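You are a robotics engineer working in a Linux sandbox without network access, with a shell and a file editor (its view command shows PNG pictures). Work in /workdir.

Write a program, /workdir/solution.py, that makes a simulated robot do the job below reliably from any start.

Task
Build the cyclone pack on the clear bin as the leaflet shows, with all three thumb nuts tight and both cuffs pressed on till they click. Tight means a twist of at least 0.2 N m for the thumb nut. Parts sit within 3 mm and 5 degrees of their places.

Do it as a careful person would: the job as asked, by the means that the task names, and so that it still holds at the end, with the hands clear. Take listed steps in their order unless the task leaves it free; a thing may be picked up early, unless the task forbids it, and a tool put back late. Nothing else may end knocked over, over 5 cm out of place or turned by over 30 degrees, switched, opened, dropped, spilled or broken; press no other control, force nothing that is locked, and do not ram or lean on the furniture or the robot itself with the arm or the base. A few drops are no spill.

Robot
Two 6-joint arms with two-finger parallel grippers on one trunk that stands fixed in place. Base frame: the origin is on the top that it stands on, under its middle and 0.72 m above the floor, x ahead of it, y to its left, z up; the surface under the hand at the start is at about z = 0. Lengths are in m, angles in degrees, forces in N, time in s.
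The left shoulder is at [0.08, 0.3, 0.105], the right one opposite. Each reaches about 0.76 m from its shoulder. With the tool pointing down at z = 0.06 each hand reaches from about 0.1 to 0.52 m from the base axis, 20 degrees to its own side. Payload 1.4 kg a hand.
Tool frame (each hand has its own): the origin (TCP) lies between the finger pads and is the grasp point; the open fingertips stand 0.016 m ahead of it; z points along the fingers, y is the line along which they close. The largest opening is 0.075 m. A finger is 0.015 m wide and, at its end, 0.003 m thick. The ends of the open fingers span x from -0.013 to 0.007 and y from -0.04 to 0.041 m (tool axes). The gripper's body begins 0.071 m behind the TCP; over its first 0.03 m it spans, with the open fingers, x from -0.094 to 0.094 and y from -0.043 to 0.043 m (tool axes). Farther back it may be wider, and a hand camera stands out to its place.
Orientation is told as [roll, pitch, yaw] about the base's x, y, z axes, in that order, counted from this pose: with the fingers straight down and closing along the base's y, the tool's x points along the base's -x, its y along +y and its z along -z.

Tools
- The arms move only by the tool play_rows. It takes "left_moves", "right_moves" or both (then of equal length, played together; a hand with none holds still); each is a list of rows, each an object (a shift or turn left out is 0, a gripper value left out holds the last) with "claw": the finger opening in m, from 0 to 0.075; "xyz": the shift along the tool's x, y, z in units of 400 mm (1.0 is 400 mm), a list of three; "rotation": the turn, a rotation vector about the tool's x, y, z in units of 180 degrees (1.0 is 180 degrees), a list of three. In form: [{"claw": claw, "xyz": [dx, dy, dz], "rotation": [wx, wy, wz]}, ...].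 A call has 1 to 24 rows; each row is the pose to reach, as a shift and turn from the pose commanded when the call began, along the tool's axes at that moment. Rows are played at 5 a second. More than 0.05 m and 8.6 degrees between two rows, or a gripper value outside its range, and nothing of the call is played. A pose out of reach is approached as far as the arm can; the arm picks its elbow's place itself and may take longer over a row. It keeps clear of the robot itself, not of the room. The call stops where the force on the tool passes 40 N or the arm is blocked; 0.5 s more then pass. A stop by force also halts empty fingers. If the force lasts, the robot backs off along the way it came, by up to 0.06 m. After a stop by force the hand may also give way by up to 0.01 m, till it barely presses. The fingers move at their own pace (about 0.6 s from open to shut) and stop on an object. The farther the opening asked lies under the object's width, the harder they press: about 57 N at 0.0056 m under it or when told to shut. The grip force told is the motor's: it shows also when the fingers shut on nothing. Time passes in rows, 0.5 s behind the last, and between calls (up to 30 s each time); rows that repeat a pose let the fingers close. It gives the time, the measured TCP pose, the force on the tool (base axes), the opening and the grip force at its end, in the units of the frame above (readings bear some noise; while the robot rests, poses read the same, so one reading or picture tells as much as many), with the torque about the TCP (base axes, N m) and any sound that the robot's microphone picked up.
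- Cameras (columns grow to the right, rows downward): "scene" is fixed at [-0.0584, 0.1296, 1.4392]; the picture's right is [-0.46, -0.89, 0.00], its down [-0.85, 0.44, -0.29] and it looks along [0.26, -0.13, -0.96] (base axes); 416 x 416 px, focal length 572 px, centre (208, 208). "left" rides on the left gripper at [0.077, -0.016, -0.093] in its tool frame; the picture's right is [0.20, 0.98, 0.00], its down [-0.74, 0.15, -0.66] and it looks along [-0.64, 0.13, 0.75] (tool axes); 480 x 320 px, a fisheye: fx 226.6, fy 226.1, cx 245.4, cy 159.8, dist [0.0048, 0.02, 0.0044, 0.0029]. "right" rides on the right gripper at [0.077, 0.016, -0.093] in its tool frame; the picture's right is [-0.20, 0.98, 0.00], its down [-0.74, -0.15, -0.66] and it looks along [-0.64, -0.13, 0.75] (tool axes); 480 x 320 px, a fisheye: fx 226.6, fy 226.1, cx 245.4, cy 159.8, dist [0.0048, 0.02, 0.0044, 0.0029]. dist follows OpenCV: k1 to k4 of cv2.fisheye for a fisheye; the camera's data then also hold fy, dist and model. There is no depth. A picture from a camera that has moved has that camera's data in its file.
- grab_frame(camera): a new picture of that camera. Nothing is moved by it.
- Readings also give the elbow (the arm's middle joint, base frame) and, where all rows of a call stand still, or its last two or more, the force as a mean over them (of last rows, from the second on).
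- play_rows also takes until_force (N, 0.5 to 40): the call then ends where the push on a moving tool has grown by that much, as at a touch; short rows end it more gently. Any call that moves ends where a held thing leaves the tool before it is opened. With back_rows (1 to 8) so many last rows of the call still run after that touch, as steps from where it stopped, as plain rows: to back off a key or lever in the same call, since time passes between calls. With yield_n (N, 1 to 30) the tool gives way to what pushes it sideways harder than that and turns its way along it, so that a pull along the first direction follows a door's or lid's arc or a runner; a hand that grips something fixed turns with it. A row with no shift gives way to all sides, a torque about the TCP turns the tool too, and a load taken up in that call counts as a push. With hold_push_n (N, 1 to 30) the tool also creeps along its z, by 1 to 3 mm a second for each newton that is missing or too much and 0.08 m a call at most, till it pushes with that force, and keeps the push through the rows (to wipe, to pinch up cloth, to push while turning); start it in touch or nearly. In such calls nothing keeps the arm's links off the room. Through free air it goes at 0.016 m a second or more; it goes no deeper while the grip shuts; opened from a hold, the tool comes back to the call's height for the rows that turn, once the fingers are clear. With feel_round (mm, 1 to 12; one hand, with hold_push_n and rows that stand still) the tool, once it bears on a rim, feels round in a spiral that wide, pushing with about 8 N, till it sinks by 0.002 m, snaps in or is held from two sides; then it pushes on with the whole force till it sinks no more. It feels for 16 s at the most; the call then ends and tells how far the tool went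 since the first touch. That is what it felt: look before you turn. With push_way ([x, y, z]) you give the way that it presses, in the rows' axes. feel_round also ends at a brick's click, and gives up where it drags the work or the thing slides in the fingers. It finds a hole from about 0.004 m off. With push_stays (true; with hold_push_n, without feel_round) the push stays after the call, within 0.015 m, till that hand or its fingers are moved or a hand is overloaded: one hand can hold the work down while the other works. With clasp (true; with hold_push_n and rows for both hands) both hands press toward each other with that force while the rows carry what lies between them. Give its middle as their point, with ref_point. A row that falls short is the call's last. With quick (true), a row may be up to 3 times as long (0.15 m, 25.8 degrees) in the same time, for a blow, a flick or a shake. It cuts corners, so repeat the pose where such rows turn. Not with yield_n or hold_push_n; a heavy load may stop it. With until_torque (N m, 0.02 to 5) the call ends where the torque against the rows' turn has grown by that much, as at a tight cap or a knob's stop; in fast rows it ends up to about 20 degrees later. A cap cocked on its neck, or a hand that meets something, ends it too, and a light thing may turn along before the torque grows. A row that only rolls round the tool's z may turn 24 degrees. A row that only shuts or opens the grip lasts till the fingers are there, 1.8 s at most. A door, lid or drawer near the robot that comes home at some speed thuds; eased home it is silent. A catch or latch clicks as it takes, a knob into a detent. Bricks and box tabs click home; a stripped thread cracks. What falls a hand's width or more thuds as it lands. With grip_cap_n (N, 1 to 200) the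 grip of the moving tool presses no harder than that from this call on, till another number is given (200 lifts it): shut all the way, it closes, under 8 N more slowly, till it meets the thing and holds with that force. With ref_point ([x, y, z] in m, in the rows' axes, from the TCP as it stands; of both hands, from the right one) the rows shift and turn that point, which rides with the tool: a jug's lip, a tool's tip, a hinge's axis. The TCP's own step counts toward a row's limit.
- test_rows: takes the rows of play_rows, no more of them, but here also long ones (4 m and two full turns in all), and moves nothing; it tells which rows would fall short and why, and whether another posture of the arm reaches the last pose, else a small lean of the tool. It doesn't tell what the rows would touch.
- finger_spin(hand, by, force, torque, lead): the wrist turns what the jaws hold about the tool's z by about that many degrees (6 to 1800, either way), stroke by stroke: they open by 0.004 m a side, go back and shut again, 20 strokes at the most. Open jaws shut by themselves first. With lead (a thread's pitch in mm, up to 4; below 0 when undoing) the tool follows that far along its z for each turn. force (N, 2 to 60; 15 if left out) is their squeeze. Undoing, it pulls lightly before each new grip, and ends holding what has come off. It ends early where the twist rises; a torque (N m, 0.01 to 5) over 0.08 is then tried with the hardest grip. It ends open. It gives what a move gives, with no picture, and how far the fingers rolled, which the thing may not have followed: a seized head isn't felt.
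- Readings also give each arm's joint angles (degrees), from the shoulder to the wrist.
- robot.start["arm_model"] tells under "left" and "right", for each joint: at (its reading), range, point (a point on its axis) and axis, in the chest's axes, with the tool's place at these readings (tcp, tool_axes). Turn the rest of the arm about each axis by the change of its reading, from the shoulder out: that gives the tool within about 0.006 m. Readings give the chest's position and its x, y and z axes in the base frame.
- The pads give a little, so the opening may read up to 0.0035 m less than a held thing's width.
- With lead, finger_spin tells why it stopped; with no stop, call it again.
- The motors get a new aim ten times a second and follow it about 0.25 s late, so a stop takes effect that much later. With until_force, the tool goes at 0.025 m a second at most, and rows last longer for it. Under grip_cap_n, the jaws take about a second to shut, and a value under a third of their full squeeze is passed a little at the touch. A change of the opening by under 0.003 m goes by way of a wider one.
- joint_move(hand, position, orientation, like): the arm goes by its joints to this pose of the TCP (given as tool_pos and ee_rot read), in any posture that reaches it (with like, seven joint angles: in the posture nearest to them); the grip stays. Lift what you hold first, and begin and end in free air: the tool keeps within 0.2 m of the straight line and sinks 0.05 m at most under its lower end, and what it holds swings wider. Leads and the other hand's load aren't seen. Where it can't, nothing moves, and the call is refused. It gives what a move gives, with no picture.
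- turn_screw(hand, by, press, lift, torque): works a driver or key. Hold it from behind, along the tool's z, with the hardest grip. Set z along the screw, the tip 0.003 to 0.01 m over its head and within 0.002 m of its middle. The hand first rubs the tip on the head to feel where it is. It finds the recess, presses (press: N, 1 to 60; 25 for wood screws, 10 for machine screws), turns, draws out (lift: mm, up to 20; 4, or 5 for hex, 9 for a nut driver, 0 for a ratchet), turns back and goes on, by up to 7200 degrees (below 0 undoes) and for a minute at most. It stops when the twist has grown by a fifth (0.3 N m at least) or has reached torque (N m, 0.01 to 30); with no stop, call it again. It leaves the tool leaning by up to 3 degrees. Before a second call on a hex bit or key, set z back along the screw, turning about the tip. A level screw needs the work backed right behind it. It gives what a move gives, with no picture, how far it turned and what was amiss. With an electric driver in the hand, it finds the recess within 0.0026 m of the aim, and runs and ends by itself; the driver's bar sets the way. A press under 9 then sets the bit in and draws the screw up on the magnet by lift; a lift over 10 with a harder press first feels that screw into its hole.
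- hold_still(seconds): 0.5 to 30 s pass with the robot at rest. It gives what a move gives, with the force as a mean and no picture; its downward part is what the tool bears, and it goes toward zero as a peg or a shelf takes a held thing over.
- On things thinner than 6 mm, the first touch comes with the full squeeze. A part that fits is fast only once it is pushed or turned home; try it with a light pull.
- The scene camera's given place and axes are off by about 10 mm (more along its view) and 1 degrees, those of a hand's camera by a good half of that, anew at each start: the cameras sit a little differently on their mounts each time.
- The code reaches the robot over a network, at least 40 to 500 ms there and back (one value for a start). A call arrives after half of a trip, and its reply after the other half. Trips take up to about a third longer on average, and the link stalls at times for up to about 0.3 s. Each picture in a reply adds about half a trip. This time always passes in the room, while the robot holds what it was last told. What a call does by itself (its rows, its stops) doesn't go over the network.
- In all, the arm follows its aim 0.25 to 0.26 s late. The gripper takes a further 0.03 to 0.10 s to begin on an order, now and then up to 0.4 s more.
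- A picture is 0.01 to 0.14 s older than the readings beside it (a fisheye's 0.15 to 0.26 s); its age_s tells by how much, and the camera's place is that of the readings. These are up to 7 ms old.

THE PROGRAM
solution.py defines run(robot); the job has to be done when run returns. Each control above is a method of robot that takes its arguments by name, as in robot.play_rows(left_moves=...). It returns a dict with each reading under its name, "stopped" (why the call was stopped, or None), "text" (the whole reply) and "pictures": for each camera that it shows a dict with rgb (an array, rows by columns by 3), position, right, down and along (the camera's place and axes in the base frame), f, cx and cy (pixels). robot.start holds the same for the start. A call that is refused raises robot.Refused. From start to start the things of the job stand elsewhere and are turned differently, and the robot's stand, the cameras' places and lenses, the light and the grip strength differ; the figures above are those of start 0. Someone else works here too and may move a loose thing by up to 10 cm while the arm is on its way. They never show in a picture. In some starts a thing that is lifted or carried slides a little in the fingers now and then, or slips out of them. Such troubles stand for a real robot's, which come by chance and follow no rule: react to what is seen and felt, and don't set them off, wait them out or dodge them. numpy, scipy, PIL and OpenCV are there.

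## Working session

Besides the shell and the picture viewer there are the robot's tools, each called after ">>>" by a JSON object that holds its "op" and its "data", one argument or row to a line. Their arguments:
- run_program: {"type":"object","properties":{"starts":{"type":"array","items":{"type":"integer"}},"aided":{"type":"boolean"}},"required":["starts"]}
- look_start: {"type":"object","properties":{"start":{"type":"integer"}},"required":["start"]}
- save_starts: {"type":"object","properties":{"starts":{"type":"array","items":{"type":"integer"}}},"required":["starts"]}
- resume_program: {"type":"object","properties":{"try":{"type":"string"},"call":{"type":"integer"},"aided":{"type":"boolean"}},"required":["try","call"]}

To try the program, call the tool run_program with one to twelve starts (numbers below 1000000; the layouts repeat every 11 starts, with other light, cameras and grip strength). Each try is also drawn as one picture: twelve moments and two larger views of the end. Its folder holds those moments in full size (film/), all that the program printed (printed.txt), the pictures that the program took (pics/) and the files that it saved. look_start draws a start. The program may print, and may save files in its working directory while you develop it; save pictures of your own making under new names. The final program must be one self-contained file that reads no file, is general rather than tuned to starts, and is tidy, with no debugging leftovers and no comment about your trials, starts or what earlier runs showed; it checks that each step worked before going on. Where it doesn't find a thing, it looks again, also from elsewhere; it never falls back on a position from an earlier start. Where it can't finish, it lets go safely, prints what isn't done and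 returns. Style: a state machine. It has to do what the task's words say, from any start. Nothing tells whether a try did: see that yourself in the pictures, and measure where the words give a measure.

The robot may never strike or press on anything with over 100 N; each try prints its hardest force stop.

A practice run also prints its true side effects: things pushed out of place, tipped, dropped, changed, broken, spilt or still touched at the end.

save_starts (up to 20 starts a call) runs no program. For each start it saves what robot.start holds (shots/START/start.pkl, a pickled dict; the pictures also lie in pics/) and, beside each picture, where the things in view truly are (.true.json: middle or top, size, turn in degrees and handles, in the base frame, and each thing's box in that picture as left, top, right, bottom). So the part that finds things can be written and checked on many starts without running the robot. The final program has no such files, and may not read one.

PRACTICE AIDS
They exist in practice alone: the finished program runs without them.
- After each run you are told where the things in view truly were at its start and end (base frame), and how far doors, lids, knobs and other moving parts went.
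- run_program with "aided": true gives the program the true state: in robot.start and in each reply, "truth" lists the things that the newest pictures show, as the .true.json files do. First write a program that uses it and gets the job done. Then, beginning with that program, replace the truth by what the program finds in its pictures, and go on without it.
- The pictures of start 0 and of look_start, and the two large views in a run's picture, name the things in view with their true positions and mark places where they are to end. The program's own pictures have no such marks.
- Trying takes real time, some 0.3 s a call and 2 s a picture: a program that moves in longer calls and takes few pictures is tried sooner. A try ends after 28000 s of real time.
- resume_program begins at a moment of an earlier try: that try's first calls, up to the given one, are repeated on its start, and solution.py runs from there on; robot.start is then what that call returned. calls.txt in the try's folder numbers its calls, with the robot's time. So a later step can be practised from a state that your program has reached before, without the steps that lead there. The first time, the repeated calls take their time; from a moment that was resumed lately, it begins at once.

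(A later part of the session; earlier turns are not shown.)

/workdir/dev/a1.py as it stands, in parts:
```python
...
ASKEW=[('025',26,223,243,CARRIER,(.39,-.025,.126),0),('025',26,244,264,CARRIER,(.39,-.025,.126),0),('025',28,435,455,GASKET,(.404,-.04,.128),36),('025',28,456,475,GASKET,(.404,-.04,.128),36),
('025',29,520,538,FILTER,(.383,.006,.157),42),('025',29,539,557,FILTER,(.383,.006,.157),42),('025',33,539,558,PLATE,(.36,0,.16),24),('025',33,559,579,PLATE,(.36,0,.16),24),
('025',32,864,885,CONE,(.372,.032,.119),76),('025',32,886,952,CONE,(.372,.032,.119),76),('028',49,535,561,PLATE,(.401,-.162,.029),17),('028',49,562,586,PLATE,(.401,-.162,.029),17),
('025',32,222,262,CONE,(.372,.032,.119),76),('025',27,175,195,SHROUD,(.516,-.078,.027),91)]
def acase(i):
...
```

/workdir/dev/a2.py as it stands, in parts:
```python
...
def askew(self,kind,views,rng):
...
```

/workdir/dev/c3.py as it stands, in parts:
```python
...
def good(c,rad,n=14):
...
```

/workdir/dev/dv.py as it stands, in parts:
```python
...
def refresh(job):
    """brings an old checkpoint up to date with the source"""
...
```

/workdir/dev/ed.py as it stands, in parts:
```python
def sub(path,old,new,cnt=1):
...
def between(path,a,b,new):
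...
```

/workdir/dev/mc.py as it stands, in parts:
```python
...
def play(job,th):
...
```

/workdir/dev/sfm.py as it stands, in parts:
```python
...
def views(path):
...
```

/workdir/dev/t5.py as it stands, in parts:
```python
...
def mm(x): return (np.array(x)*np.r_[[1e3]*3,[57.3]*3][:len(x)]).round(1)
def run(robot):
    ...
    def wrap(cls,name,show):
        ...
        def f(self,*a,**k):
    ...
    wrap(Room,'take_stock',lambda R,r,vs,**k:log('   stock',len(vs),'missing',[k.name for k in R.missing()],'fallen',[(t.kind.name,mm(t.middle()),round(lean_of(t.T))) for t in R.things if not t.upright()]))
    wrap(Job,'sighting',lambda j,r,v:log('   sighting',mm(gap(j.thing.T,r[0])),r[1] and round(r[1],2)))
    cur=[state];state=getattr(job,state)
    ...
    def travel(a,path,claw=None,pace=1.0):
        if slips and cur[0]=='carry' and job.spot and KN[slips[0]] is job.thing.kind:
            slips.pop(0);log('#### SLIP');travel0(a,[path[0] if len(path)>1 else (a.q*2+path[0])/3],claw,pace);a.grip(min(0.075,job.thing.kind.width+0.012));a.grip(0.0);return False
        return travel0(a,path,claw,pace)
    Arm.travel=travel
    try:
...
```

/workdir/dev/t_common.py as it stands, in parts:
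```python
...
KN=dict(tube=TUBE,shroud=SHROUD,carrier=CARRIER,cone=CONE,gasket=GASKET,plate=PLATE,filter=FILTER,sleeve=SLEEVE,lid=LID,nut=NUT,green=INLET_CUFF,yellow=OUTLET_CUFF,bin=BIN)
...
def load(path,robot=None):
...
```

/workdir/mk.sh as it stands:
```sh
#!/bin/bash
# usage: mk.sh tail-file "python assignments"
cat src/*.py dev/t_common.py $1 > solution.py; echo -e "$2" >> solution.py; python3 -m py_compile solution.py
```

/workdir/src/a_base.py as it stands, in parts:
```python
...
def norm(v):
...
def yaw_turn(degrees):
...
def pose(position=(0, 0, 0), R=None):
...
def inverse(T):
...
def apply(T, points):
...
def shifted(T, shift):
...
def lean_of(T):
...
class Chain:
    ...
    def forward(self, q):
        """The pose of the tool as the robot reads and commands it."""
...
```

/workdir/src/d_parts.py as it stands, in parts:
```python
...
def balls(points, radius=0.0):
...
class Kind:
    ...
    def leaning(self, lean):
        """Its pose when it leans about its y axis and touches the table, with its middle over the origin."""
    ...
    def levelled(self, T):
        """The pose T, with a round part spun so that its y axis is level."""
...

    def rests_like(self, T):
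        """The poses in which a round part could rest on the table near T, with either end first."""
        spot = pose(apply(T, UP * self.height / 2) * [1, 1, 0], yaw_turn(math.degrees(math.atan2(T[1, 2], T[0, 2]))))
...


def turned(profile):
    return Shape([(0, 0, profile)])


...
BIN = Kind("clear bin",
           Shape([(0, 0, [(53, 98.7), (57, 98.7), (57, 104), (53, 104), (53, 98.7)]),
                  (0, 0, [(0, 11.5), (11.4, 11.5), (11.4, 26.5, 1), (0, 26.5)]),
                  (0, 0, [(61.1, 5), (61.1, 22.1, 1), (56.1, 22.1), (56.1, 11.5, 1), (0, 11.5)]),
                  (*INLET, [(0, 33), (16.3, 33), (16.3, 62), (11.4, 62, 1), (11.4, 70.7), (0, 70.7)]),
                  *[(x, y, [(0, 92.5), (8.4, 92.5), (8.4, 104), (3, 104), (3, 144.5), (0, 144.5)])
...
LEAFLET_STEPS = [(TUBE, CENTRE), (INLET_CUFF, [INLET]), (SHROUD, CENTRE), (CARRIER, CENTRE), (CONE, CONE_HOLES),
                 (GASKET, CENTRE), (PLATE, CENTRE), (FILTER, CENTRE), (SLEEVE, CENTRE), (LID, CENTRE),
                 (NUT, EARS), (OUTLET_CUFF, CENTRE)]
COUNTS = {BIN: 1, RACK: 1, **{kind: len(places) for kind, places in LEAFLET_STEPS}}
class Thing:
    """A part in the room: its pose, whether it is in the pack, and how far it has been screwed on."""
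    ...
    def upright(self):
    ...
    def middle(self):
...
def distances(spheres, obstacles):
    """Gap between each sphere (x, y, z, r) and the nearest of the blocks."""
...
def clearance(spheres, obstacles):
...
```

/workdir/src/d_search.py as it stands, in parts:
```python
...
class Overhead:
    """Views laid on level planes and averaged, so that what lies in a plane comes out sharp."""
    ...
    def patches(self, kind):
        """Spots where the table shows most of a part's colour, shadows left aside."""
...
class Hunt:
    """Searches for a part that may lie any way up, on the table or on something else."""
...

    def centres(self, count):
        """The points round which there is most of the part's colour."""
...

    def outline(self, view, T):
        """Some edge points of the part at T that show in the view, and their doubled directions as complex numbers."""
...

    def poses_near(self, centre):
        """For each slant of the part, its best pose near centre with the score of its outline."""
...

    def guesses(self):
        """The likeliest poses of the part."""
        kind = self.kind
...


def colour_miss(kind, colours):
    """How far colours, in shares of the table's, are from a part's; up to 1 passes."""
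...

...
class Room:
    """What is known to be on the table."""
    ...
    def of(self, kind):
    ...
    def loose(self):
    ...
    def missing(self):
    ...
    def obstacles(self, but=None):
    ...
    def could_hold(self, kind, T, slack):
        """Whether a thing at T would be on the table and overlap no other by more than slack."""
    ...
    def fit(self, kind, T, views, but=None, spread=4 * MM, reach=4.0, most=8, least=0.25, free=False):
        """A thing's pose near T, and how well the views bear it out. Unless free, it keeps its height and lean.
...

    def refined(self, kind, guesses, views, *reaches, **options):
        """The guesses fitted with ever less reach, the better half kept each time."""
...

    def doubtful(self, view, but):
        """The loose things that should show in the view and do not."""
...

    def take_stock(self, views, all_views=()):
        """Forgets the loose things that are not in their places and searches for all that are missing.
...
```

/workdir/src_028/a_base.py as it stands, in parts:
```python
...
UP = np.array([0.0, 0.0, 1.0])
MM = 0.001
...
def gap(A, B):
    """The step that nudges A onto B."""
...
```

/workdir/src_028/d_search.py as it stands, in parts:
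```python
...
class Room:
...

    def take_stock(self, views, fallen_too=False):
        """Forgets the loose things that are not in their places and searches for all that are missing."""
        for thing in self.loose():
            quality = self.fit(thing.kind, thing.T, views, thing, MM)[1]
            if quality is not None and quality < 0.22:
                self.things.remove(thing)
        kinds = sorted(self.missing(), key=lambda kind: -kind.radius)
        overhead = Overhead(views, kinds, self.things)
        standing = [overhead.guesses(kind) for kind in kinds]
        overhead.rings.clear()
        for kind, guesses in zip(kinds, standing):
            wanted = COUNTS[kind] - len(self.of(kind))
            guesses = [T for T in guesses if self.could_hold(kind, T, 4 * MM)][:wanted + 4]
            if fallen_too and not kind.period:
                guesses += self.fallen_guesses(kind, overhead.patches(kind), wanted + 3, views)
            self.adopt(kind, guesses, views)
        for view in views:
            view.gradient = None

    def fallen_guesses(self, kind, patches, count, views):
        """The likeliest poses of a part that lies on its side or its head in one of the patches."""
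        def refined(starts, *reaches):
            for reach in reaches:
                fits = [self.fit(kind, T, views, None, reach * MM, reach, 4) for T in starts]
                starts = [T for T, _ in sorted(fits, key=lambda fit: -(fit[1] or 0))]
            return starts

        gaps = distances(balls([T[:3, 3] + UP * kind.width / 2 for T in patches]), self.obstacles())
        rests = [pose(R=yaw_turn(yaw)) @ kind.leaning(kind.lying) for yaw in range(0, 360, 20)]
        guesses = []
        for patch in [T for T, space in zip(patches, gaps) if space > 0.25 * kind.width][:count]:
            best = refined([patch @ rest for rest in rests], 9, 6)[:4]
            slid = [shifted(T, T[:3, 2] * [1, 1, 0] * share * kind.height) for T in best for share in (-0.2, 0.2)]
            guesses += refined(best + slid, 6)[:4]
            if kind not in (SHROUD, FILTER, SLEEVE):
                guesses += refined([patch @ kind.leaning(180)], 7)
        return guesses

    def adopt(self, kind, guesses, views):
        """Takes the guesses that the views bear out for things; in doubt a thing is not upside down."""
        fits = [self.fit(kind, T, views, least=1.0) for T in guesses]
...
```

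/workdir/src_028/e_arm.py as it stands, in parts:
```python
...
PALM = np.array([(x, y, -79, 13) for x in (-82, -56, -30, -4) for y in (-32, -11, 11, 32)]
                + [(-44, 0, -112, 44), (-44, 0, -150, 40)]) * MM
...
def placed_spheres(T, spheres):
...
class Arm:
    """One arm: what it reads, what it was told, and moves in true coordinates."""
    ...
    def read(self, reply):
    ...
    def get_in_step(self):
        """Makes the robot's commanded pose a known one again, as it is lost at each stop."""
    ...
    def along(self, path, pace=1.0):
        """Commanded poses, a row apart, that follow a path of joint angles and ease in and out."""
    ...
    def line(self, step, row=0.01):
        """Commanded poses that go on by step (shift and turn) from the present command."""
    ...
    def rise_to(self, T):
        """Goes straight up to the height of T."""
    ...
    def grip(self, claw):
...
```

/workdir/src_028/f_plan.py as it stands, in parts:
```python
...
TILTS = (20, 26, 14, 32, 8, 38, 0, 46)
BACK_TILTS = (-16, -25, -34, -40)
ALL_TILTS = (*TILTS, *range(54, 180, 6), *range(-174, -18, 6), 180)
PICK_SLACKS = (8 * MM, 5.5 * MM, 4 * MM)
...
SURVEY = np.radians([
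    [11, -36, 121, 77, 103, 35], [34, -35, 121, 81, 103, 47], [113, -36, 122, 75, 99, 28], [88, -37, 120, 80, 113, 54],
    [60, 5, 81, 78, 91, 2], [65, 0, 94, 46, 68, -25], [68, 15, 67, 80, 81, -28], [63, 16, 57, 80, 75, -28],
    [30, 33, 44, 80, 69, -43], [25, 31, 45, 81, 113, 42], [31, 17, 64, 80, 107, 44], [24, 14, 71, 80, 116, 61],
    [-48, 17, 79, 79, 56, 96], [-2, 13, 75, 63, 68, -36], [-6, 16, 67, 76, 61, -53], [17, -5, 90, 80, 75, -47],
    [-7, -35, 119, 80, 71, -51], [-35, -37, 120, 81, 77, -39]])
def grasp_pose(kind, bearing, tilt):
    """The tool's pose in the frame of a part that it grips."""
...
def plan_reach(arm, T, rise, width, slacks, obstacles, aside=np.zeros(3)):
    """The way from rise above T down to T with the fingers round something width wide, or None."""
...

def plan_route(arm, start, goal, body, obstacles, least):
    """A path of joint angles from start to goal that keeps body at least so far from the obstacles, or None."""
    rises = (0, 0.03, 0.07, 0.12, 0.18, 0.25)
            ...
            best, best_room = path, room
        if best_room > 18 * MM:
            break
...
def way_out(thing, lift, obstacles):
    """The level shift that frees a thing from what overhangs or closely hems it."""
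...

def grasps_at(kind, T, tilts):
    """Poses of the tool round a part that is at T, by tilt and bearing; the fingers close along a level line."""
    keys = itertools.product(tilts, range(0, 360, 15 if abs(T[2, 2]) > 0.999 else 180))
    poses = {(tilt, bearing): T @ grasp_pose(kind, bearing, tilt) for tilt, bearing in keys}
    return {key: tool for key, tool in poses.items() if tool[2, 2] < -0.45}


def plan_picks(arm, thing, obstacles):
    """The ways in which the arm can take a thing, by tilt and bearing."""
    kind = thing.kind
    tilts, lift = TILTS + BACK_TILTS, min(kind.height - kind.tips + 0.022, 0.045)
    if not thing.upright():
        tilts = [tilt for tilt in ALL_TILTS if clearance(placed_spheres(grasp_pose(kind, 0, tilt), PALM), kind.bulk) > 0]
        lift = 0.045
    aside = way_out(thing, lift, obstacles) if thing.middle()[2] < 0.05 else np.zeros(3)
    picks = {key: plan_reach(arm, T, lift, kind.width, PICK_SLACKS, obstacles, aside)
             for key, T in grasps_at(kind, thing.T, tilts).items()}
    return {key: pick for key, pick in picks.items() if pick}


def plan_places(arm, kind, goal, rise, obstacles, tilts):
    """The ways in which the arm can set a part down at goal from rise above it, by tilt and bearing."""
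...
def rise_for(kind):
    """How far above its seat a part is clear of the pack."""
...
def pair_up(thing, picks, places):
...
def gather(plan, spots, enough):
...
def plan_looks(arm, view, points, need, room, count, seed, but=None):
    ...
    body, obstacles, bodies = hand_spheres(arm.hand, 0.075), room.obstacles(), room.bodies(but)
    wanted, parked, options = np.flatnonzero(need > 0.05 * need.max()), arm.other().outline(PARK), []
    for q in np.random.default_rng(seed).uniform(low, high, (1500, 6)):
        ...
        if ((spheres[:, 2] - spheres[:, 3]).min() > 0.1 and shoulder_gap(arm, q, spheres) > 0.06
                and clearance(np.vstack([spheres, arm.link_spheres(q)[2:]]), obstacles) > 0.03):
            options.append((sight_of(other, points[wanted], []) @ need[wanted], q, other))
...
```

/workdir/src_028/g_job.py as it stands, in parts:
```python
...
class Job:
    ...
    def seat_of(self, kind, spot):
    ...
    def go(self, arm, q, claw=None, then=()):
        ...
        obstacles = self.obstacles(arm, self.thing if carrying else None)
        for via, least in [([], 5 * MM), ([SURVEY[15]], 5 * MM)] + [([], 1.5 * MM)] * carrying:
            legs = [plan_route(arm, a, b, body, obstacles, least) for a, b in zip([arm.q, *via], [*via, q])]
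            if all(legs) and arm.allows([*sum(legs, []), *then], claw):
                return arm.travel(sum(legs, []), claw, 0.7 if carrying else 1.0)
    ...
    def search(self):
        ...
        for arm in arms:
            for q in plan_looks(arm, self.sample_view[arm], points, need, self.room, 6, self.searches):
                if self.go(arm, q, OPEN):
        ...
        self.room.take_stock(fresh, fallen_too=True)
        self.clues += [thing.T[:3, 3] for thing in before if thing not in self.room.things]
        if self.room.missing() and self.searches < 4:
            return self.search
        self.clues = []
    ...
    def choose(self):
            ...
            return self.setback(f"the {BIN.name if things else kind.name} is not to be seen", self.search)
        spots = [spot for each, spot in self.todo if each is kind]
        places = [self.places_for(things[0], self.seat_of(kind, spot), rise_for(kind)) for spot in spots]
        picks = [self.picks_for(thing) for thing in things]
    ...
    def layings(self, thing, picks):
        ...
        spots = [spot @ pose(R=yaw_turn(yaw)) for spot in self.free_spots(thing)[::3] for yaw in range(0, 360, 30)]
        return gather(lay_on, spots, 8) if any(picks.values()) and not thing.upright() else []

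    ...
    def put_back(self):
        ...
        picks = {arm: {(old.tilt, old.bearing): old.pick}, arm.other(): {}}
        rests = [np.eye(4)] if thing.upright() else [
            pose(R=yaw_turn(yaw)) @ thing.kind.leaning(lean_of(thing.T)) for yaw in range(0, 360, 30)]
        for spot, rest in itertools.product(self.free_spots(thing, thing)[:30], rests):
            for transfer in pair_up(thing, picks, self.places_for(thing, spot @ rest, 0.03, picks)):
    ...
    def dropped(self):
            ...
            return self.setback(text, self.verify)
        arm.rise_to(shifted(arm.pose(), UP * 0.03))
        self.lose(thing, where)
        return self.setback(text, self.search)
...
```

```bash
cd /workdir; python3 - <<'EOF'
exec(open('/workdir/dev/ed.py').read())
new=open(S).read()
a=new.index('    def refined(self')
b=new.index('    def doubtful(')
c=new.index('    def take_stock(')
new=new[:a]+'''    def refined(self, kind, guesses, views, *stages, **options):
        """The guesses after rough fits, the best first; each stage gives a reach and how many guesses are kept."""
        for reach, keep in stages:
            fits = [self.fit(kind, T, views, None, reach * MM, reach, 4, **options) for T in guesses]
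            guesses = [T for T, _ in sorted(fits, key=lambda fit: -(fit[1] or 0))][:keep]
        return guesses

'''+new[b:c]+'''    def take_stock(self, views, fallen_too=False):
        """Forgets the loose things that are not in their places and searches the table for all that are missing."""
        for thing in self.loose():
            quality = self.fit(thing.kind, thing.T, views, thing, MM)[1]
            if quality is not None and quality < 0.22:
                self.things.remove(thing)
        kinds = sorted(self.missing(), key=lambda kind: -kind.radius)
        overhead = Overhead(views, kinds, self.things)
        standing = [overhead.guesses(kind) for kind in kinds]
        overhead.rings.clear()
        for kind, guesses in zip(kinds, standing):
            wanted = COUNTS[kind] - len(self.of(kind))
            guesses = [T for T in guesses if self.could_hold(kind, T, 4 * MM)][:wanted + 4]
            if fallen_too and not kind.period:
                guesses += self.fallen_guesses(kind, overhead.patches(kind), wanted + 3, views)
            self.adopt(kind, [self.fit(kind, T, views, least=1.0) for T in guesses], 0.3, 3 * MM)
        for view in views:
            view.gradient = None

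    def fallen_guesses(self, kind, patches, count, views):
        """The likeliest poses of a part that lies on its side or its head in one of the patches."""
        gaps = distances(balls([T[:3, 3] + UP * kind.width / 2 for T in patches]), self.obstacles())
        rests = [pose(R=yaw_turn(yaw)) @ kind.leaning(kind.lying) for yaw in range(0, 360, 20)]
        guesses = []
        for patch in [T for T, space in zip(patches, gaps) if space > 0.25 * kind.width][:count]:
            best = self.refined(kind, [patch @ rest for rest in rests], views, (9, len(rests)), (6, 4))
            slid = [shifted(T, T[:3, 2] * [1, 1, 0] * share * kind.height) for T in best for share in (-0.2, 0.2)]
            guesses += self.refined(kind, best + slid, views, (6, 4))
            if not kind.two_way:
                guesses += self.refined(kind, [patch @ kind.leaning(180)], views, (7, 1))
        return guesses

    def find_askew(self, views, clues):
        """Searches round the clues for missing parts that rest on other things."""
        for kind in [kind for kind in self.missing() if kind.width]:
            guesses = Hunt(self, kind, views).guesses(clues)
            fits = [self.fit(kind, T, views, None, 3 * MM, 3, least=1.0 if kind.period else 2.0, free=True)
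                    for T in self.refined(kind, guesses, views, (6, 10), (4, 5), least=1.0, free=True)]
            self.adopt(kind, [(kind.levelled(T), quality) for T, quality in fits], 0.36, 10 * MM)
        for view in views:
            view.gradient = None

    def adopt(self, kind, fits, least, slack):
        """Takes the fits that are better than least for things; in doubt a thing is not upside down."""
        for T, quality in sorted(fits, key=lambda fit: 0.015 * (lean_of(fit[0]) > 172) - (fit[1] or 0)):
            if (quality or 0) > least and kind in self.missing() and self.could_hold(kind, T, slack):
                self.things.append(Thing(kind, T))
'''
open(S,'w').write(new)
between(S,'    def centres(self, count):','    def outline(','''    def centres(self, clues, count):
        """The points round which there is most of the part's colour; if there are clues, near one of them."""
        grid = np.mgrid[2:116, -65:66, 1:35].T * self.CELL
        near = np.any([np.linalg.norm(grid[0] - clue * [1, 1, 0], axis=2) < 0.17 for clue in clues], 0)
        near = np.broadcast_to(near | (not clues), grid[0, ..., 0].shape)
        votes = np.zeros(grid.shape[:3])
        votes[:, near] = [self.votes(layer[near]) for layer in grid]
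        votes = gaussian_filter(votes, 0.35 * self.kind.radius / self.CELL, mode="constant")
        for _ in range(count):
            centre = grid[np.unravel_index(votes.argmax(), votes.shape)]
            votes[np.linalg.norm(grid - centre, axis=3) < 1.2 * self.reach] = 0
            yield centre

''')
between(S,'    def guesses(self):\n        """The likeliest poses of the part."""','def colour_miss','''    def guesses(self, clues):
        """The likeliest poses of the part."""
        kind = self.kind
        found = [pair for centre in self.centres(clues, 7) for pair in self.poses_near(centre)]
        poses = [T for T, _ in sorted(found, key=lambda pair: -pair[1])[:100] if self.room.could_hold(kind, T, 12 * MM)]
        return [T @ pose(R=yaw_turn(yaw)) for T in poses[:3 if kind.period else 20]
                for yaw in range(0, kind.period or 1, 15)]


''')
s=open(P).read();a=s.index('\n    def rests_like');b=s.index('\n\ndef turned');open(P,'w').write(s[:a]+s[b:])
EOF
cat dev/ed.py; sed -n '/def levelled/,/^def turned/p' src/d_parts.py
cat > dev/a6.py <<'EOF'
exec(open('/workdir/dev/a1.py').read())
log=[];adopt0=Room.adopt
def adopt(self,kind,fits,least,slack):
    log.append((kind,[f for f in fits if self.could_hold(kind,f[0],slack)]));adopt0(self,kind,fits,least,slack)
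Room.adopt=adopt
for i in map(int,sys.argv[1:]):
    job,R,V,kind,p,lean=acase(i);log.clear();t=time.process_time()
    if i<100: p=apply(pickle.load(open('dev/askew.pkl','rb'))[ASKEW[i][:2]],UP*kind.height/2)
    if i>=100 or ASKEW[i][0]=='025': refresh(job)
    before=list(R.things)
    if not os.environ.get('ONLY'): R.take_stock(V[-6:],True)
    R.find_askew(V[-18:],[p+[0.03,-0.05,0.05]]);t=time.process_time()-t;out=[]
    for fits in [f for k,f in log if k is kind]:
        rows=[]
        for T,q in sorted(fits,key=lambda f:-(f[1] or 0)):
            l=lean_of(T);d=norm(apply(T,UP*kind.height/2)-p)*1e3;key=(round(l/30),d<20,round(math.atan2(T[1,2],T[0,2])/1.57) if 8<l<172 and d<20 else 0)
            if key not in[r[0] for r in rows]: rows.append((key,f'd{d:.0f} l{l:.0f} q{q or 0:.2f}'))
        out.append(' | '.join(r[1] for r in rows[:3]))
    new=[x for x in R.things if x not in before];good=lambda x:x.kind is kind and norm(x.middle()-p)<0.012 and abs(lean_of(x.T)-lean)<6
    print(f'{i:3d}','ok  ' if any(map(good,new)) else 'FAIL',kind.name[-6:],f'{lean:3d}',f'{t:.0f}s',' >>> '.join(out),[(x.kind.name[-5:],x.middle().round(3).tolist(),round(lean_of(x.T))) for x in new if not good(x)] or '',flush=True)
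EOF
(python3 dev/a6.py 0 2 4 6 8 10 12 > /tmp/o1.txt 2>&1 &) ; timeout 560 python3 dev/a6.py 1 3 5 7 9 11 13 > /tmp/o2.txt 2>&1; sleep 20; sort /tmp/o1.txt /tmp/o2.txt
```

```text
def sub(path,old,new,cnt=1):
    s=open(path).read();assert s.count(old)>=1,(path,old);assert cnt!=1 or s.count(old)==1,(path,old,s.count(old));open(path,'w').write(s.replace(old,new))
def between(path,a,b,new):
    s=open(path).read();i=s.index(a);j=s.index(b,i);open(path,'w').write(s[:i]+new+s[j:])
B,FIT,GA,P,S,A,F,J=['/workdir/src/'+n+'.py' for n in 'a_base c_fit c_gauge d_parts d_search e_arm f_plan g_job'.split()]
    def levelled(self, T):
        """The pose T, with a round part spun so that its y axis is level."""
        return T if self.period else T @ pose(R=yaw_turn(math.degrees(math.atan2(-T[2, 1], -T[2, 0]))))


def turned(profile):
  0 ok   arrier   0 14s d270 l0 q0.00 >>> d0 l0 q0.46 
  1 ok   arrier   0 15s d360 l0 q0.00 >>> d6 l0 q0.51 
  2 ok   gasket  36 19s d251 l0 q0.00 >>> d1 l36 q0.44 
  3 ok   gasket  36 23s d333 l0 q0.00 >>> d1 l36 q0.39 
  4 FAIL filter  42 29s d266 l90 q0.23 | d265 l0 q0.00 >>>  
  5 FAIL filter  42 15s d268 l0 q0.20 | d244 l90 q0.19 >>> d151 l77 q0.00 | d148 l18 q0.00 
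  6 FAIL  plate  24 13s d255 l0 q0.10 >>> d0 l9 q0.37 [('plate', [0.38, 0.014, 0.151], 9)]
  7 ok    plate  24 7s d357 l0 q0.14 >>> d11 l24 q0.51 
  8 FAIL e cone  76 32s d464 l0 q0.00 | d382 l75 q0.00 | d392 l180 q0.00 >>> d36 l101 q0.35 | d10 l115 q0.00 | d5 l74 q0.00 
  9 ok   e cone  76 22s d349 l0 q0.00 | d367 l75 q0.00 | d356 l180 q0.00 >>> d0 l75 q0.45 | d40 l178 q0.30 | d30 l108 q0.29 
 10 ok    plate  17 52s d11 l0 q0.15 | d42 l0 q0.07 >>> d0 l17 q0.49 
 11 FAIL  plate  17 33s d40 l0 q0.14 | d13 l0 q0.00 >>> d2 l20 q0.00 
 12 FAIL e cone  76 13s d272 l75 q0.30 | d266 l180 q0.27 | d326 l0 q0.21 [(' cone', [0.575, 0.172, 0.01], 75)]
 13 ok   shroud  91 43s d0 l90 q0.44 | d0 l90 q0.36 | d81 l0 q0.21 
```

```bash
cd /workdir; (python3 dev/a6.py $(seq 100 2 141) > /tmp/o1.txt 2>&1 &) ; (python3 dev/a6.py $(seq 101 2 141) > /tmp/o2.txt 2>&1 &); cat src/e_arm.py
```

```text
# ---------------------------------------------------------------- the hand's body

def finger_spheres():
    """One finger in the tool frame, with y counted outwards from its pad."""
    spheres = []
    for z in (14.5, 11, 7, 2.5, -3, -9, -16, -24, -33, -44, -56):
        radius = np.interp(-z, [-16, 12, 45, 60], [3, 7.6, 22, 25]) / 2
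        back = np.interp(-z, [-16, -8, 40, 60], [-6, -12, -55, -75]) + radius
        front = 7 - radius
        count = 2 + int((front - back) / max(4.5, 1.5 * radius))
        spheres += [(x, radius, z, radius) for x in np.linspace(back, front, count)]
    return np.array(spheres + [(-88, 14, -60, 12)]) * MM


FINGER = finger_spheres()
PALM = np.array([(x, y, -79, 13) for x in (-82, -56, -30, -4) for y in (-32, -11, 11, 32)]
                + [(-44, 0, -112, 44), (-44, 0, -150, 40)]) * MM
CAMERA = np.array([(85, -18, -102, 20), (57, -12, -104, 10), (35, -8, -110, 10), (15, -4, -116, 10)]) * MM
HAND_OUTLINE = np.array([(-44, 0, -130, 50), (-44, 0, -70, 65), (-10, 30, -15, 32), (-10, -30, -15, 32),
                         (75, 0, -102, 40)]) * MM


def hand_spheres(hand, opening):
    finger = FINGER + [0, opening / 2, 0, 0]
    return np.vstack([finger, finger * [1, -1, 1, 1], PALM, CAMERA * [1, SIDE[hand], 1, 1]])


def placed_spheres(T, spheres):
    return np.c_[apply(T, spheres[:, :3]), spheres[:, 3]]


# ---------------------------------------------------------------- moving an arm

class Arm:
    """One arm: what it reads, what it was told, and moves in true coordinates."""

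    STIFFNESS = np.array([80.0, 80.0, 80.0, 10.0, 10.0, 10.0])

    def __init__(self, rig, hand):
        start = rig.robot.start
        self.rig, self.hand = rig, hand
        self.chain = Chain(start["arm_model"][hand], np.array(start["chest position"]))
        self.q = read_joints(start, hand)
        self.drift = np.zeros(6)
        self.read(start)
        self.command = self.chain.forward(self.q)
        self.claw, self.stopped, self.in_step, self.pushing = self.opening, False, False, 0.0

    def read(self, reply):
        self.follow(self.chain.fine_angles(read_joints(reply, self.hand), read_pose(reply, self.hand)))
        self.opening = reply[self.hand + "_opening"]
        self.force = np.array(reply[self.hand + "_force"])
        self.moment = np.array(reply[self.hand + "_moment"])

    def follow(self, q):
        self.drift = np.clip(self.drift + (q - self.q) / Chain.PLAY, -1, 1)
        self.q = q

    def pose(self):
        """Where the tool truly is."""
        return self.chain.true_pose(self.q, self.drift)

    def rows(self, commands, claw=None):
        """Rows for play_rows that lead through the commanded poses."""
        rows, back, last = [], inverse(self.command), np.zeros(3)
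        for T in commands:
            step = back @ T
            short = turn_vector(step[:3, :3]) / math.pi
            long = short * (1 - 2 / max(norm(short), 1e-9))
            last = long if norm(short) > 0.2 and norm(long - last) < norm(short - last) else short
            rows.append({"xyz": (step[:3, 3] / 0.4).tolist(), "rotation": last.tolist()})
            if claw is not None:
                rows[-1]["claw"] = float(np.clip(claw, 0, 0.075))
        return rows

    def play(self, commands, claw=None, **options):
        """Plays the commanded poses."""
        self.claw = self.claw if claw is None else claw
        for first in range(0, len(commands), 24):
            chunk = commands[first:first + 24]
            reply = self.rig.call("play_rows", **{self.hand + "_moves": self.rows(chunk, claw)}, **options)
            self.command = chunk[-1]
            self.stopped = bool(reply["stopped"]) or "out of reach" in reply["text"]
            if self.stopped:
                self.command, self.in_step, self.pushing = self.chain.forward(self.q), False, 0.0
                return

    def get_in_step(self):
        """Makes the robot's commanded pose a known one again, as it is lost at each stop."""
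        if not self.in_step:
            self.command = self.chain.forward(self.q)
            angles = Rotation.from_matrix(self.command[:3, :3] @ TOOL_DOWN).as_euler("xyz", degrees=True)
            try:
                self.rig.call("joint_move", hand=self.hand, position=self.command[:3, 3].tolist(),
                              orientation=angles.tolist(), like=np.insert(np.degrees(self.q), 2, 0).tolist())
                self.in_step = True
            except self.rig.robot.Refused:
                pass

    def along(self, path, pace=1.0):
        """Commanded poses, a row apart, that follow a path of joint angles and ease in and out."""
        fine = [path[0]]
        for a, b in zip(path, path[1:]):
            count = 1 + int(np.abs(b - a).max() / 0.04)
            fine += [a + (b - a) * k / count for k in range(1, count + 1)]
        poses = [self.chain.forward(q) for q in fine]
        steps = [gap(A, B) for A, B in zip(poses, poses[1:])]
        length = np.cumsum([0] + [max(norm(s[:3]) / 0.04, norm(s[3:]) / 0.13, 1e-9) for s in steps]) / pace
        count = int(length[-1]) + 3
        speed = np.minimum(1.0, 0.4 * np.minimum(np.arange(count) + 1, count - np.arange(count)))
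        marks = np.cumsum(speed) / speed.sum() * length[-1]
        return [self.chain.forward(np.array([np.interp(m, length, joint) for joint in np.array(fine).T]))
                for m in marks]

    def allows(self, path, claw=None):
        """Whether the robot itself finds nothing against a path of joint angles from here."""
        self.get_in_step()
        path = [self.q, *path]
        spans = np.array([np.abs(b - a).max() for a, b in zip(path, path[1:])]) + 1e-6
        counts = 1 + (spans / spans.sum() * (24 - len(spans))).astype(int)
        poses = [self.chain.forward(a + (b - a) * k / count)
                 for a, b, count in zip(path, path[1:], counts) for k in range(1, count + 1)]
        return "fall short" not in self.rig.call("test_rows", **{self.hand + "_moves": self.rows(poses, claw)})["text"]

    def travel(self, path, claw=None, pace=1.0):
        """Follows a path of joint angles; returns whether nothing stopped it."""
        self.get_in_step()
        commands = self.along([self.q, *path], pace)
        self.play(self.line(gap(self.command, commands[0]), 0.04) + commands[1:] + commands[-1:] * 2, claw)
        return not self.stopped

    def line(self, step, row=0.01):
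        """Commanded poses that go on by step (shift and turn) from the present command."""
        count = 1 + int(max(norm(step[:3]) / row, norm(step[3:]) / max(0.01, min(0.13, 8 * row))))
        return [nudged(self.command, step * k / count) for k in range(1, count + 1)]

    def shift(self, shift, row=0.01, **options):
        self.play(self.line(np.r_[shift, 0, 0, 0], row), **options)

    def glide(self, T, row=0.01, **options):
        """Goes straight to the true pose T, as far as the joints' friction lets it."""
        aim = self.chain.forward(self.q) @ inverse(self.chain.true_pose(self.q)) @ T
        self.play(self.line(gap(self.command, aim), row), **options)

    def rise_to(self, T):
        """Goes straight up to the height of T."""
        self.glide(at_height(self.pose(), max(T[2, 3], self.pose()[2, 3])), 0.008)

    def settle(self, T, within, tries=4):
        """Nudges the tool until its point is within (level, upright, turn) of T, unless something holds it."""
        for count in itertools.count():
            miss = gap(self.pose(), T)
            if norm(miss[:2]) < within[0] and abs(miss[2]) < within[1] and norm(miss[3:]) < within[2]:
                return True
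            if count == tries or norm(gap(self.chain.forward(self.q), self.command)[:3]) > 12 * MM:
                return False
            commands = self.line(0.8 * miss, min(0.005, max(1e-4, 0.51 * norm(miss[:3]))))
            self.play(commands + commands[-1:])

    def ease(self):
        """Takes the load off what the tool presses or pulls on."""
        self.glide(shifted(self.pose(), -UP * MM), 0.005)

    def is_held_down(self):
        """Tries with a light pull whether what the fingers hold is fast."""
        before = self.pose()
        self.glide(shifted(before, UP * 9 * MM), 0.006)
        fast = gap(before, self.pose())[2] < 2.5 * MM
        if fast:
            self.ease()
        return fast

    def grip(self, claw):
        self.play([self.command] * 3, claw)

    def press(self, force):
        """Pushes down on what the tool rests on, with the joints led so that the tool keeps its pose."""
        torque = self.chain.jacobian(self.q)[1][:3].T @ (-UP * (force - self.pushing))
        step = gap(self.chain.forward(self.q), self.chain.forward(self.q + torque / self.STIFFNESS))
        commands = self.line(step, 0.005)
        self.pushing = force
        self.play(commands + commands[-1:] * 2)

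    def holds(self, kind):
        return self.claw == 0 and abs(self.opening - kind.width + MM) < 4 * MM

    def look(self):
        """A view from the hand's camera, once the arm has come to rest."""
        self.play([self.command])
        picture, other = self.rig.call("grab_frame", camera=self.hand)["pictures"][self.hand], self.other()
        return View(picture, self.hand, self.chain, self.q, self.drift, self.opening, other.outline(other.q))

    def other(self):
        return self.rig.arms[HANDS[self.hand == "left"]]

    def outline(self, q):
        """A few spheres that cover the arm."""
        T, points, _, _ = self.chain.frames(q, True)
        upper = [(*(points[1] + (points[2] - points[1]) * share), 0.055) for share in (-0.25, 0, 0.25, 0.5, 0.75)]
        return np.vstack([upper, self.link_spheres(q), placed_spheres(T, HAND_OUTLINE)])

    def link_spheres(self, q):
        _, points, _, _ = self.chain.frames(q, True)
        centres = [points[2] + (points[3] - points[2]) * share for share in (0, 0.25, 0.5, 0.75, 1)]
        return np.c_[centres + [points[4], points[5]], [0.05, 0.04, 0.04, 0.04, 0.045, 0.042, 0.042]]

    def bulk(self, q):
        """Blocks that enclose the arm."""
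        return blocks(*[(x, y, 0, r, z - r, z + r) for x, y, z, r in self.outline(q)])


class Rig:
    """The robot with its two arms."""

    def __init__(self, robot):
        self.robot, self.sounds = robot, []
        self.arms = {hand: Arm(self, hand) for hand in HANDS}

    def call(self, name, **arguments):
        reply = getattr(self.robot, name)(**arguments)
        if "left_tool_pos" in reply:
            for arm in self.arms.values():
                arm.read(reply)
        self.sounds += [line for line in reply["text"].splitlines() if line.startswith("heard")]
        return reply
```

```bash
cd /workdir; python3 - <<'EOF'
exec(open('/workdir/dev/ed.py').read())
between(F,'def grasps_at(','def plan_places(','''def grasps_at(kind, T, tilts):
    """Poses of the tool round a part that is at T, by tilt and bearing; the fingers close along a level line."""
    keys = itertools.product(tilts, range(0, 360, 15 if kind.period or abs(T[2, 2]) > 0.999 else 180))
    poses = {(tilt, bearing): T @ grasp_pose(kind, bearing, tilt) for tilt, bearing in keys}
    return {key: tool for key, tool in poses.items() if tool[2, 2] < -0.45 and abs(tool[2, 1]) < 0.135}


def plan_picks(arm, thing, obstacles):
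    """The ways in which the arm can take a thing, by tilt and bearing."""
    kind, tilts = thing.kind, TILTS + BACK_TILTS
    if not thing.upright() and not kind.period:
        tilts = [tilt for tilt in ALL_TILTS
                 if clearance(placed_spheres(grasp_pose(kind, 0, tilt), PALM), kind.bulk) > 0]
    lift = min(kind.height - kind.tips + 0.022, 0.045) if thing.upright() else 0.045
    aside = way_out(thing, lift, obstacles) if thing.middle()[2] < 0.05 else np.zeros(3)
    picks = {key: plan_reach(arm, T, lift, kind.width, PICK_SLACKS, obstacles, aside)
             for key, T in grasps_at(kind, thing.T, tilts).items()}
    return {key: pick for key, pick in picks.items() if pick}


''')
sub(F,'''def plan_route(arm, start, goal, body, obstacles, least):
    """A path of joint angles from start to goal that keeps body at least so far from the obstacles, or None."""''','''def plan_route(arm, start, goal, body, obstacles, least, ample):
    """A path of joint angles from start to goal with a gap round body of least, better of ample; or None."""''')
sub(F,'if best_room > 18 * MM:','if best_room > ample:')
sub(F,'obstacles) > 0.03):','obstacles) > margin):')
sub(F,'''    wanted, parked, options =''','''    margin = 0.055 if room.missing() else 0.03
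    wanted, parked, options =''')
sub(J,'''        for via, least in [([], 5 * MM), ([SURVEY[15]], 5 * MM)] + [([], 1.5 * MM)] * carrying:
            legs = [plan_route(arm, a, b, body, obstacles, least) for a, b in zip([arm.q, *via], [*via, q])]
''','''        ample = 0.05 if self.room.missing() else 0.018
        for via, least in [([], 5 * MM), ([SURVEY[15]], 5 * MM)] + [([], 1.5 * MM)] * carrying:
            legs = [plan_route(arm, a, b, body, obstacles, least, ample) for a, b in zip([arm.q, *via], [*via, q])]
''')
sub(J,'self.room, 6, self.searches):','self.room, 7, self.searches):')
sub(J,'''        self.clues += [thing.T[:3, 3] for thing in before if thing not in self.room.things]
''','''        self.clues += [thing.T[:3, 3] for thing in before if thing not in self.room.things]
        self.room.find_askew(self.views[-18:], self.clues)
''')
sub(J,'''        spots = [spot for each, spot in self.todo if each is kind]
''','''        things = [thing for thing in things if thing.middle()[2] > 0.07] or things
        spots = [spot for each, spot in self.todo if each is kind]
''')
sub(J,'''        return gather(lay_on, spots, 8) if any(picks.values()) and not thing.upright() else []''','''        return gather(lay_on, spots, 8) if any(picks.values()) and not (thing.upright() or kind.period) else []''')
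sub(J,'''        rests = [np.eye(4)] if thing.upright() else [
            pose(R=yaw_turn(yaw)) @ thing.kind.leaning(lean_of(thing.T)) for yaw in range(0, 360, 30)]
''','''        yaws = [] if thing.upright() or thing.kind.period else range(0, 360, 30)
        rests = [np.eye(4)] + [pose(R=yaw_turn(yaw)) @ thing.kind.leaning(lean_of(thing.T)) for yaw in yaws]
''')
sub(J,'''        arm.rise_to(shifted(arm.pose(), UP * 0.03))
        self.lose(thing, where)''','''        arm.rise_to(shifted(arm.pose(), UP * 0.04))
        self.lose(thing, where)''')
EOF
grep -n "plan_route" dev/*.py | head -5; sleep 420; sort /tmp/o1.txt /tmp/o2.txt | cut -c1-190
```

```text
dev/p1.py:10:    r1=plan_route(arm,arm.q,f.pick.path[0],hand_spheres(arm.hand,f.pick.opening),np.vstack([rings,th.bulk()]));r2=plan_route(arm,f.pick.path[0],f.place.path[0],body,rings);arm.q=f.place.path[0]
dev/t1.py:47:        r=plan_route(arm,arm.q,q,hand_spheres(arm.hand,arm.opening),np.vstack([FIXTURES]+[t.bulk() for t in W]));arm.travel(r[1:])
dev/t1.py:54:        route=plan_route(arm,arm.q,f.pick.path[0],hand_spheres(arm.hand,max(arm.opening,f.pick.opening)),np.vstack([rings,th.bulk()]))
dev/t1.py:78:    arm.travel(plan_route(arm,arm.q,f.place.path[0],body,rings)[1:],pace=0.7)
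dev/t1.py:114:    route=plan_route(arm,arm.q,pick.path[0],hand_spheres(arm.hand,max(arm.opening,pick.opening)),np.vstack([rings,th.bulk()]));arm.travel(route[1:],claw=pick.opening)
100 ok   e cone  75 20s d1 l75 q0.37 | d17 l180 q0.17 | d174 l0 q0.00 
101 ok   mb nut 180 32s d1 l180 q0.40 | d2 l0 q0.34 | d7 l90 q0.20 [(' cone', [0.469, -0.345, 0.01], 75)]
102 ok   t cuff 180 52s d1 l180 q0.34 | d1 l0 q0.32 | d7 l90 q0.22 [(' cone', [0.468, -0.346, 0.01], 75), ('b nut', [0.545, -0.383, 0.008], 180)]
103 ok   mb nut   0 18s d0 l0 q0.60 | d262 l0 q0.16 | d245 l90 q0.15 
104 ok   t cuff  90 23s d1 l90 q0.34 | d2 l0 q0.21 | d3 l180 q0.21 
105 ok   t cuff   0 17s d1 l0 q0.41 | d2 l180 q0.27 | d1 l90 q0.23 
106 ok   t tube   0 18s d1 l0 q0.51 | d1 l180 q0.30 | d27 l99 q0.11 
107 ok   filter  90 16s d3 l90 q0.43 | d3 l90 q0.43 | d186 l90 q0.21 
108 ok   filter  90 29s d338 l90 q0.22 | d334 l0 q0.09 >>> d2 l89 q0.41 | d2 l91 q0.41 
109 ok   filter  90 31s d3 l90 q0.44 | d3 l90 q0.44 | d185 l90 q0.21 [(' cone', [0.161, 0.038, 0.022], 0)]
110 ok   e cone   0 38s d1 l0 q0.44 | d3 l180 q0.13 | d12 l75 q0.11 [('ilter', [0.198, 0.073, 0.021], 90)]
111 ok   mb nut   0 34s d1 l0 q0.61 | d2 l180 q0.45 | d6 l90 q0.25 
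112 ok   sleeve  90 16s d2 l90 q0.48 | d2 l90 q0.48 | d15 l0 q0.11 
113 ok   sleeve   0 13s d1 l0 q0.54 | d13 l90 q0.18 | d14 l90 q0.16 
114 ok   mb nut  90 15s d1 l90 q0.50 | d5 l0 q0.26 | d4 l180 q0.21 
115 ok   mb nut  90 24s d9 l0 q0.00 | d575 l0 q0.00 >>> d1 l93 q0.48 | d1 l89 q0.44 
116 ok   mb nut  90 19s d3 l90 q0.49 | d4 l0 q0.28 | d4 l180 q0.21 
117 ok   mb nut  90 26s d14 l0 q0.00 | d527 l0 q0.00 >>> d3 l89 q0.54 | d1 l95 q0.44 | d3 l162 q0.33 
118 ok   mb nut 180 19s d2 l180 q0.47 | d3 l0 q0.36 | d6 l90 q0.18 
119 ok   t cuff   0 22s d1 l0 q0.39 | d2 l180 q0.28 | d1 l90 q0.23 
120 ok   shroud  90 19s d2 l90 q0.39 | d2 l90 q0.36 | d156 l90 q0.19 
121 ok   shroud  90 17s d3 l90 q0.49 | d3 l90 q0.48 | d34 l0 q0.11 
122 ok   shroud  90 49s d6 l90 q0.44 | d7 l90 q0.39 | d201 l90 q0.36 
123 ok   shroud  90 44s d264 l90 q0.24 | d296 l0 q0.09 >>> d7 l90 q0.46 | d9 l92 q0.33 [('b nut', [0.332, -0.116, 0.007], 0)]
124 ok   shroud  90 41s d7 l90 q0.38 | d201 l90 q0.38 | d7 l90 q0.34 
125 ok   t cuff   0 64s d1 l0 q0.46 | d1 l180 q0.37 | d3 l90 q0.18 
126 ok   e cone   0 30s d5 l0 q0.70 | d23 l75 q0.39 | d11 l180 q0.24 [('b nut', [0.33, -0.115, 0.007], 0)]
127 ok   t tube  99 18s d2 l99 q0.40 | d1 l99 q0.16 | d33 l0 q0.11 
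128 ok   t tube  99 18s d1 l99 q0.43 | d23 l180 q0.07 | d265 l0 q0.00 
129 ok   t tube  99 18s d2 l99 q0.54 | d22 l0 q0.08 | d20 l180 q0.07 
130 ok   mb nut 180 39s d2 l180 q0.35 | d2 l0 q0.28 | d5 l90 q0.20 [(' cone', [0.213, 0.042, 0.008], 75)]
131 ok   mb nut 180 21s d1 l180 q0.47 | d1 l0 q0.42 | d4 l90 q0.37 [(' cone', [0.212, 0.043, 0.01], 75)]
133 ok   mb nut  90 17s d2 l90 q0.48 | d7 l0 q0.33 | d94 l90 q0.28 
```

```bash
cd /workdir; sleep 100; sort /tmp/o1.txt /tmp/o2.txt | tail -n 9 | cut -c1-190; cat > dev/a11.py <<'EOF'
exec(open('/workdir/dev/a1.py').read())
log=[];Room.adopt=lambda self,kind,fits,least,slack:log.append([f for f in fits if self.could_hold(kind,f[0],slack)])
for i in map(int,sys.argv[1:]):
    job,R,V,kind,p,lean=acase(i)
    if i>=100 or ASKEW[i][0]=='025': refresh(job)
    if i<100: R.things.append(Thing(kind,pickle.load(open('dev/askew.pkl','rb'))[ASKEW[i][:2]]))
    else: R.things.append(Thing(kind,pose([*p[:2],0])@kind.leaning(lean)))
    out=[];t=time.process_time()
    for k,_ in LEAFLET_STEPS:
        if len(R.of(k))<COUNTS[k] or all(x.fitted for x in R.of(k)): continue
        R.missing=lambda:[k];log.clear();R.find_askew(V[-18:],[p,R.of(BIN)[0].T[:3,3]])
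        F=sorted(log[0],key=lambda f:-(f[1] or 0))
        if F and (F[0][1] or 0)>0.27: out.append((k.name[-6:],round(float(F[0][1]),2),(apply(F[0][0],UP*k.height/2)*1e3).round().astype(int).tolist(),round(lean_of(F[0][0]))))
    print(i,len(V),f'{time.process_time()-t:.0f}s',out,flush=True)
EOF
(timeout 450 python3 dev/a11.py 0 4 9 108 114 129 > /tmp/o1.txt 2>&1 &) ; timeout 450 python3 dev/a11.py 2 10 13 112 117 138 > /tmp/o2.txt 2>&1; cat /tmp/o1.txt /tmp/o2.txt
```

```text
133 ok   mb nut  90 17s d2 l90 q0.48 | d7 l0 q0.33 | d94 l90 q0.28 
134 ok   filter   0 19s d0 l0 q0.48 | d323 l0 q0.23 | d8 l90 q0.20 
135 ok   t cuff 180 17s d3 l180 q0.34 | d1 l0 q0.26 | d300 l0 q0.00 
136 FAIL t cuff 180 24s d0 l0 q0.35 | d2 l180 q0.35 | d3 l90 q0.25 [(' tube', [0.24, 0.139, 0.039], 0), (' cuff', [0.128, 0.114, 0.014], 0)]
137 ok   shroud  90 33s d3 l90 q0.42 | d47 l0 q0.21 | d6 l90 q0.20 [('ilter', [0.112, 0.059, 0.016], 0)]
138 ok   shroud  90 13s d4 l90 q0.43 | d4 l90 q0.42 | d8 l0 q0.20 
139 ok   e cone  75 11s d11 l75 q0.47 | d22 l180 q0.20 | d292 l0 q0.00 
140 ok   mb nut   0 12s d0 l0 q0.55 | d2 l180 q0.45 | d5 l90 q0.28 
141 ok   sleeve   0 18s d0 l0 q0.52 | d134 l0 q0.00 | d13 l90 q0.00 
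0 6 65s [('mb nut', 0.3, [429, 19, 19], 92)]
4 6 29s []
9 18 80s [('e cone', 0.36, [388, 18, 126], 121), ('mb nut', 0.28, [429, 7, 27], 86)]
108 18 143s []
114 6 82s [('e cone', 0.28, [492, -2, 100], 97), ('mb nut', 0.34, [420, -67, 6], 130)]
2 6 56s [('mb nut', 0.28, [311, 23, 35], 69)]
10 6 49s []
13 6 84s [('e cone', 0.3, [590, -21, 37], 38)]
112 6 93s []
117 18 141s []
```

```bash
cd /workdir; python3 - <<'EOF'
exec(open('/workdir/dev/ed.py').read())
T='/workdir/dev/t5.py'
between(T,"        if slips and cur[0]=='carry'","        return travel0(a,path,claw,pace)\n    Arm.travel",'''        if slips and cur[0]=='carry' and job.spot and KN[slips[0][0]] is job.thing.kind and sum(t.fitted for t in job.room.of(job.thing.kind))>=slips[0][2]:
            _,d,_=slips.pop(0);a.get_in_step();cm=a.along([a.q,*path],pace/4);off_=inverse(a.chain.forward(a.q))@a.pose()@job.held
            k=next((k for k,c in enumerate(cm) if norm((c@off_)[:2,3]-job.transfer.goal[:2,3])<d),len(cm)-1);cm=cm[:k+1][::-4][::-1]
            a.play(a.line(gap(a.command,cm[0]),0.04)+cm[1:]+cm[-1:]);log('#### SLIP',job.thing.kind.name,d,mm((a.pose()@job.held)[:3,3]));a.grip(min(0.075,job.thing.kind.width+0.012));a.grip(0.0);return False
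''')
sub(T,"    wrap(Job,'sighting'","""    wrap(Room,'find_askew',lambda R,r,vs,c:log('   askew',len(vs),'missing',[k.name for k in R.missing()],'odd',[(t.kind.name,mm(t.middle()),round(lean_of(t.T))) for t in R.loose() if not t.upright() or t.T[2,3]>0.005]))
    wrap(Job,'sighting'""")
EOF
./mk.sh dev/t5.py "SLIPS={58:[('carrier',.04,0),('filter',.035,0),('nut',.04,1)],59:[('cone',.03,1),('sleeve',.03,0),('yellow',.03,0)],60:[('gasket',.03,0),('lid',.04,0)],61:[('plate',.035,0),('nut',.025,0),('yellow',.05,0)],62:[('green',.04,0),('cone',.04,4),('lid',.025,0)],63:[('shroud',.06,0),('gasket',.06,0),('filter',.02,0)],64:[('carrier',.02,0),('plate',.06,0),('sleeve',.05,0)],65:[('cone',.02,2),('cone',.06,5),('nut',.07,2)],66:[('gasket',.12,0),('plate',.15,0),('lid',.12,0)],67:[('carrier',.13,0),('filter',.05,0),('sleeve',.12,0)],68:[('tube',.1,0),('plate',.02,0),('lid',.07,0)],69:[('shroud',.025,0),('gasket',.02,0),('nut',.12,0),('yellow',.02,0)]}"; python3 dev/mc.py 0 1 2>&1 | tail -n 8
```

```text
0 21 12 ok d filter [ 0.169 -0.157] 4s [('ilter', 'l', 26, np.float64(0.6), True)]
```

```bash
cd /workdir; cat > dev/a12.py <<'EOF'
exec(open('/workdir/dev/a1.py').read())
for i in map(int,sys.argv[1:]):
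    job,R,V,kind,p,lean=acase(i)
    if ASKEW[i][0]=='025': refresh(job)
    th=Thing(kind,kind.levelled(pickle.load(open('dev/askew.pkl','rb'))[ASKEW[i][:2]]));R.things.append(th);t=time.process_time()
    spot=next(s for k,s in job.todo if k.name==kind.name)
    places=job.places_for(th,job.seat_of(kind,spot),rise_for(kind));picks=job.picks_for(th);w=pair_up(th,picks,places)
    r=job.relays(th,picks,places);t1=time.process_time();l=job.layings(th,picks) if not r else []
    print(i,kind.name,round(lean_of(th.T)),'picks',[len(p) for p in picks.values()],'direct',len(w),w and round(w[0].cost,1),'relays',len(r),r and round(r[0].cost,1),'lay',len(l),f'{t1-t:.0f}s {time.process_time()-t1:.0f}s',flush=True)
EOF
python3 dev/a12.py 0 2 4 7 9 10
```

```text
0 black cone carrier 0 picks [43, 47] direct 76 0.3 relays 187 0.7 lay 0 22s 0s
2 orange gasket 36 picks [0, 0] direct 0 [] relays 0 [] lay 0 1s 1s
4 white pleated filter 41 picks [4, 7] direct 0 [] relays 43 0.6 lay 0 3s 0s
7 grey vortex plate 9 picks [19, 11] direct 23 1.5 relays 1682 0.5 lay 0 92s 0s
9 purple cone 75 picks [0, 0] direct 0 [] relays 0 [] lay 0 1s 0s
10 grey vortex plate 17 picks [1, 49] direct 12 1.8 relays 1830 0.3 lay 0 70s 0s
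```

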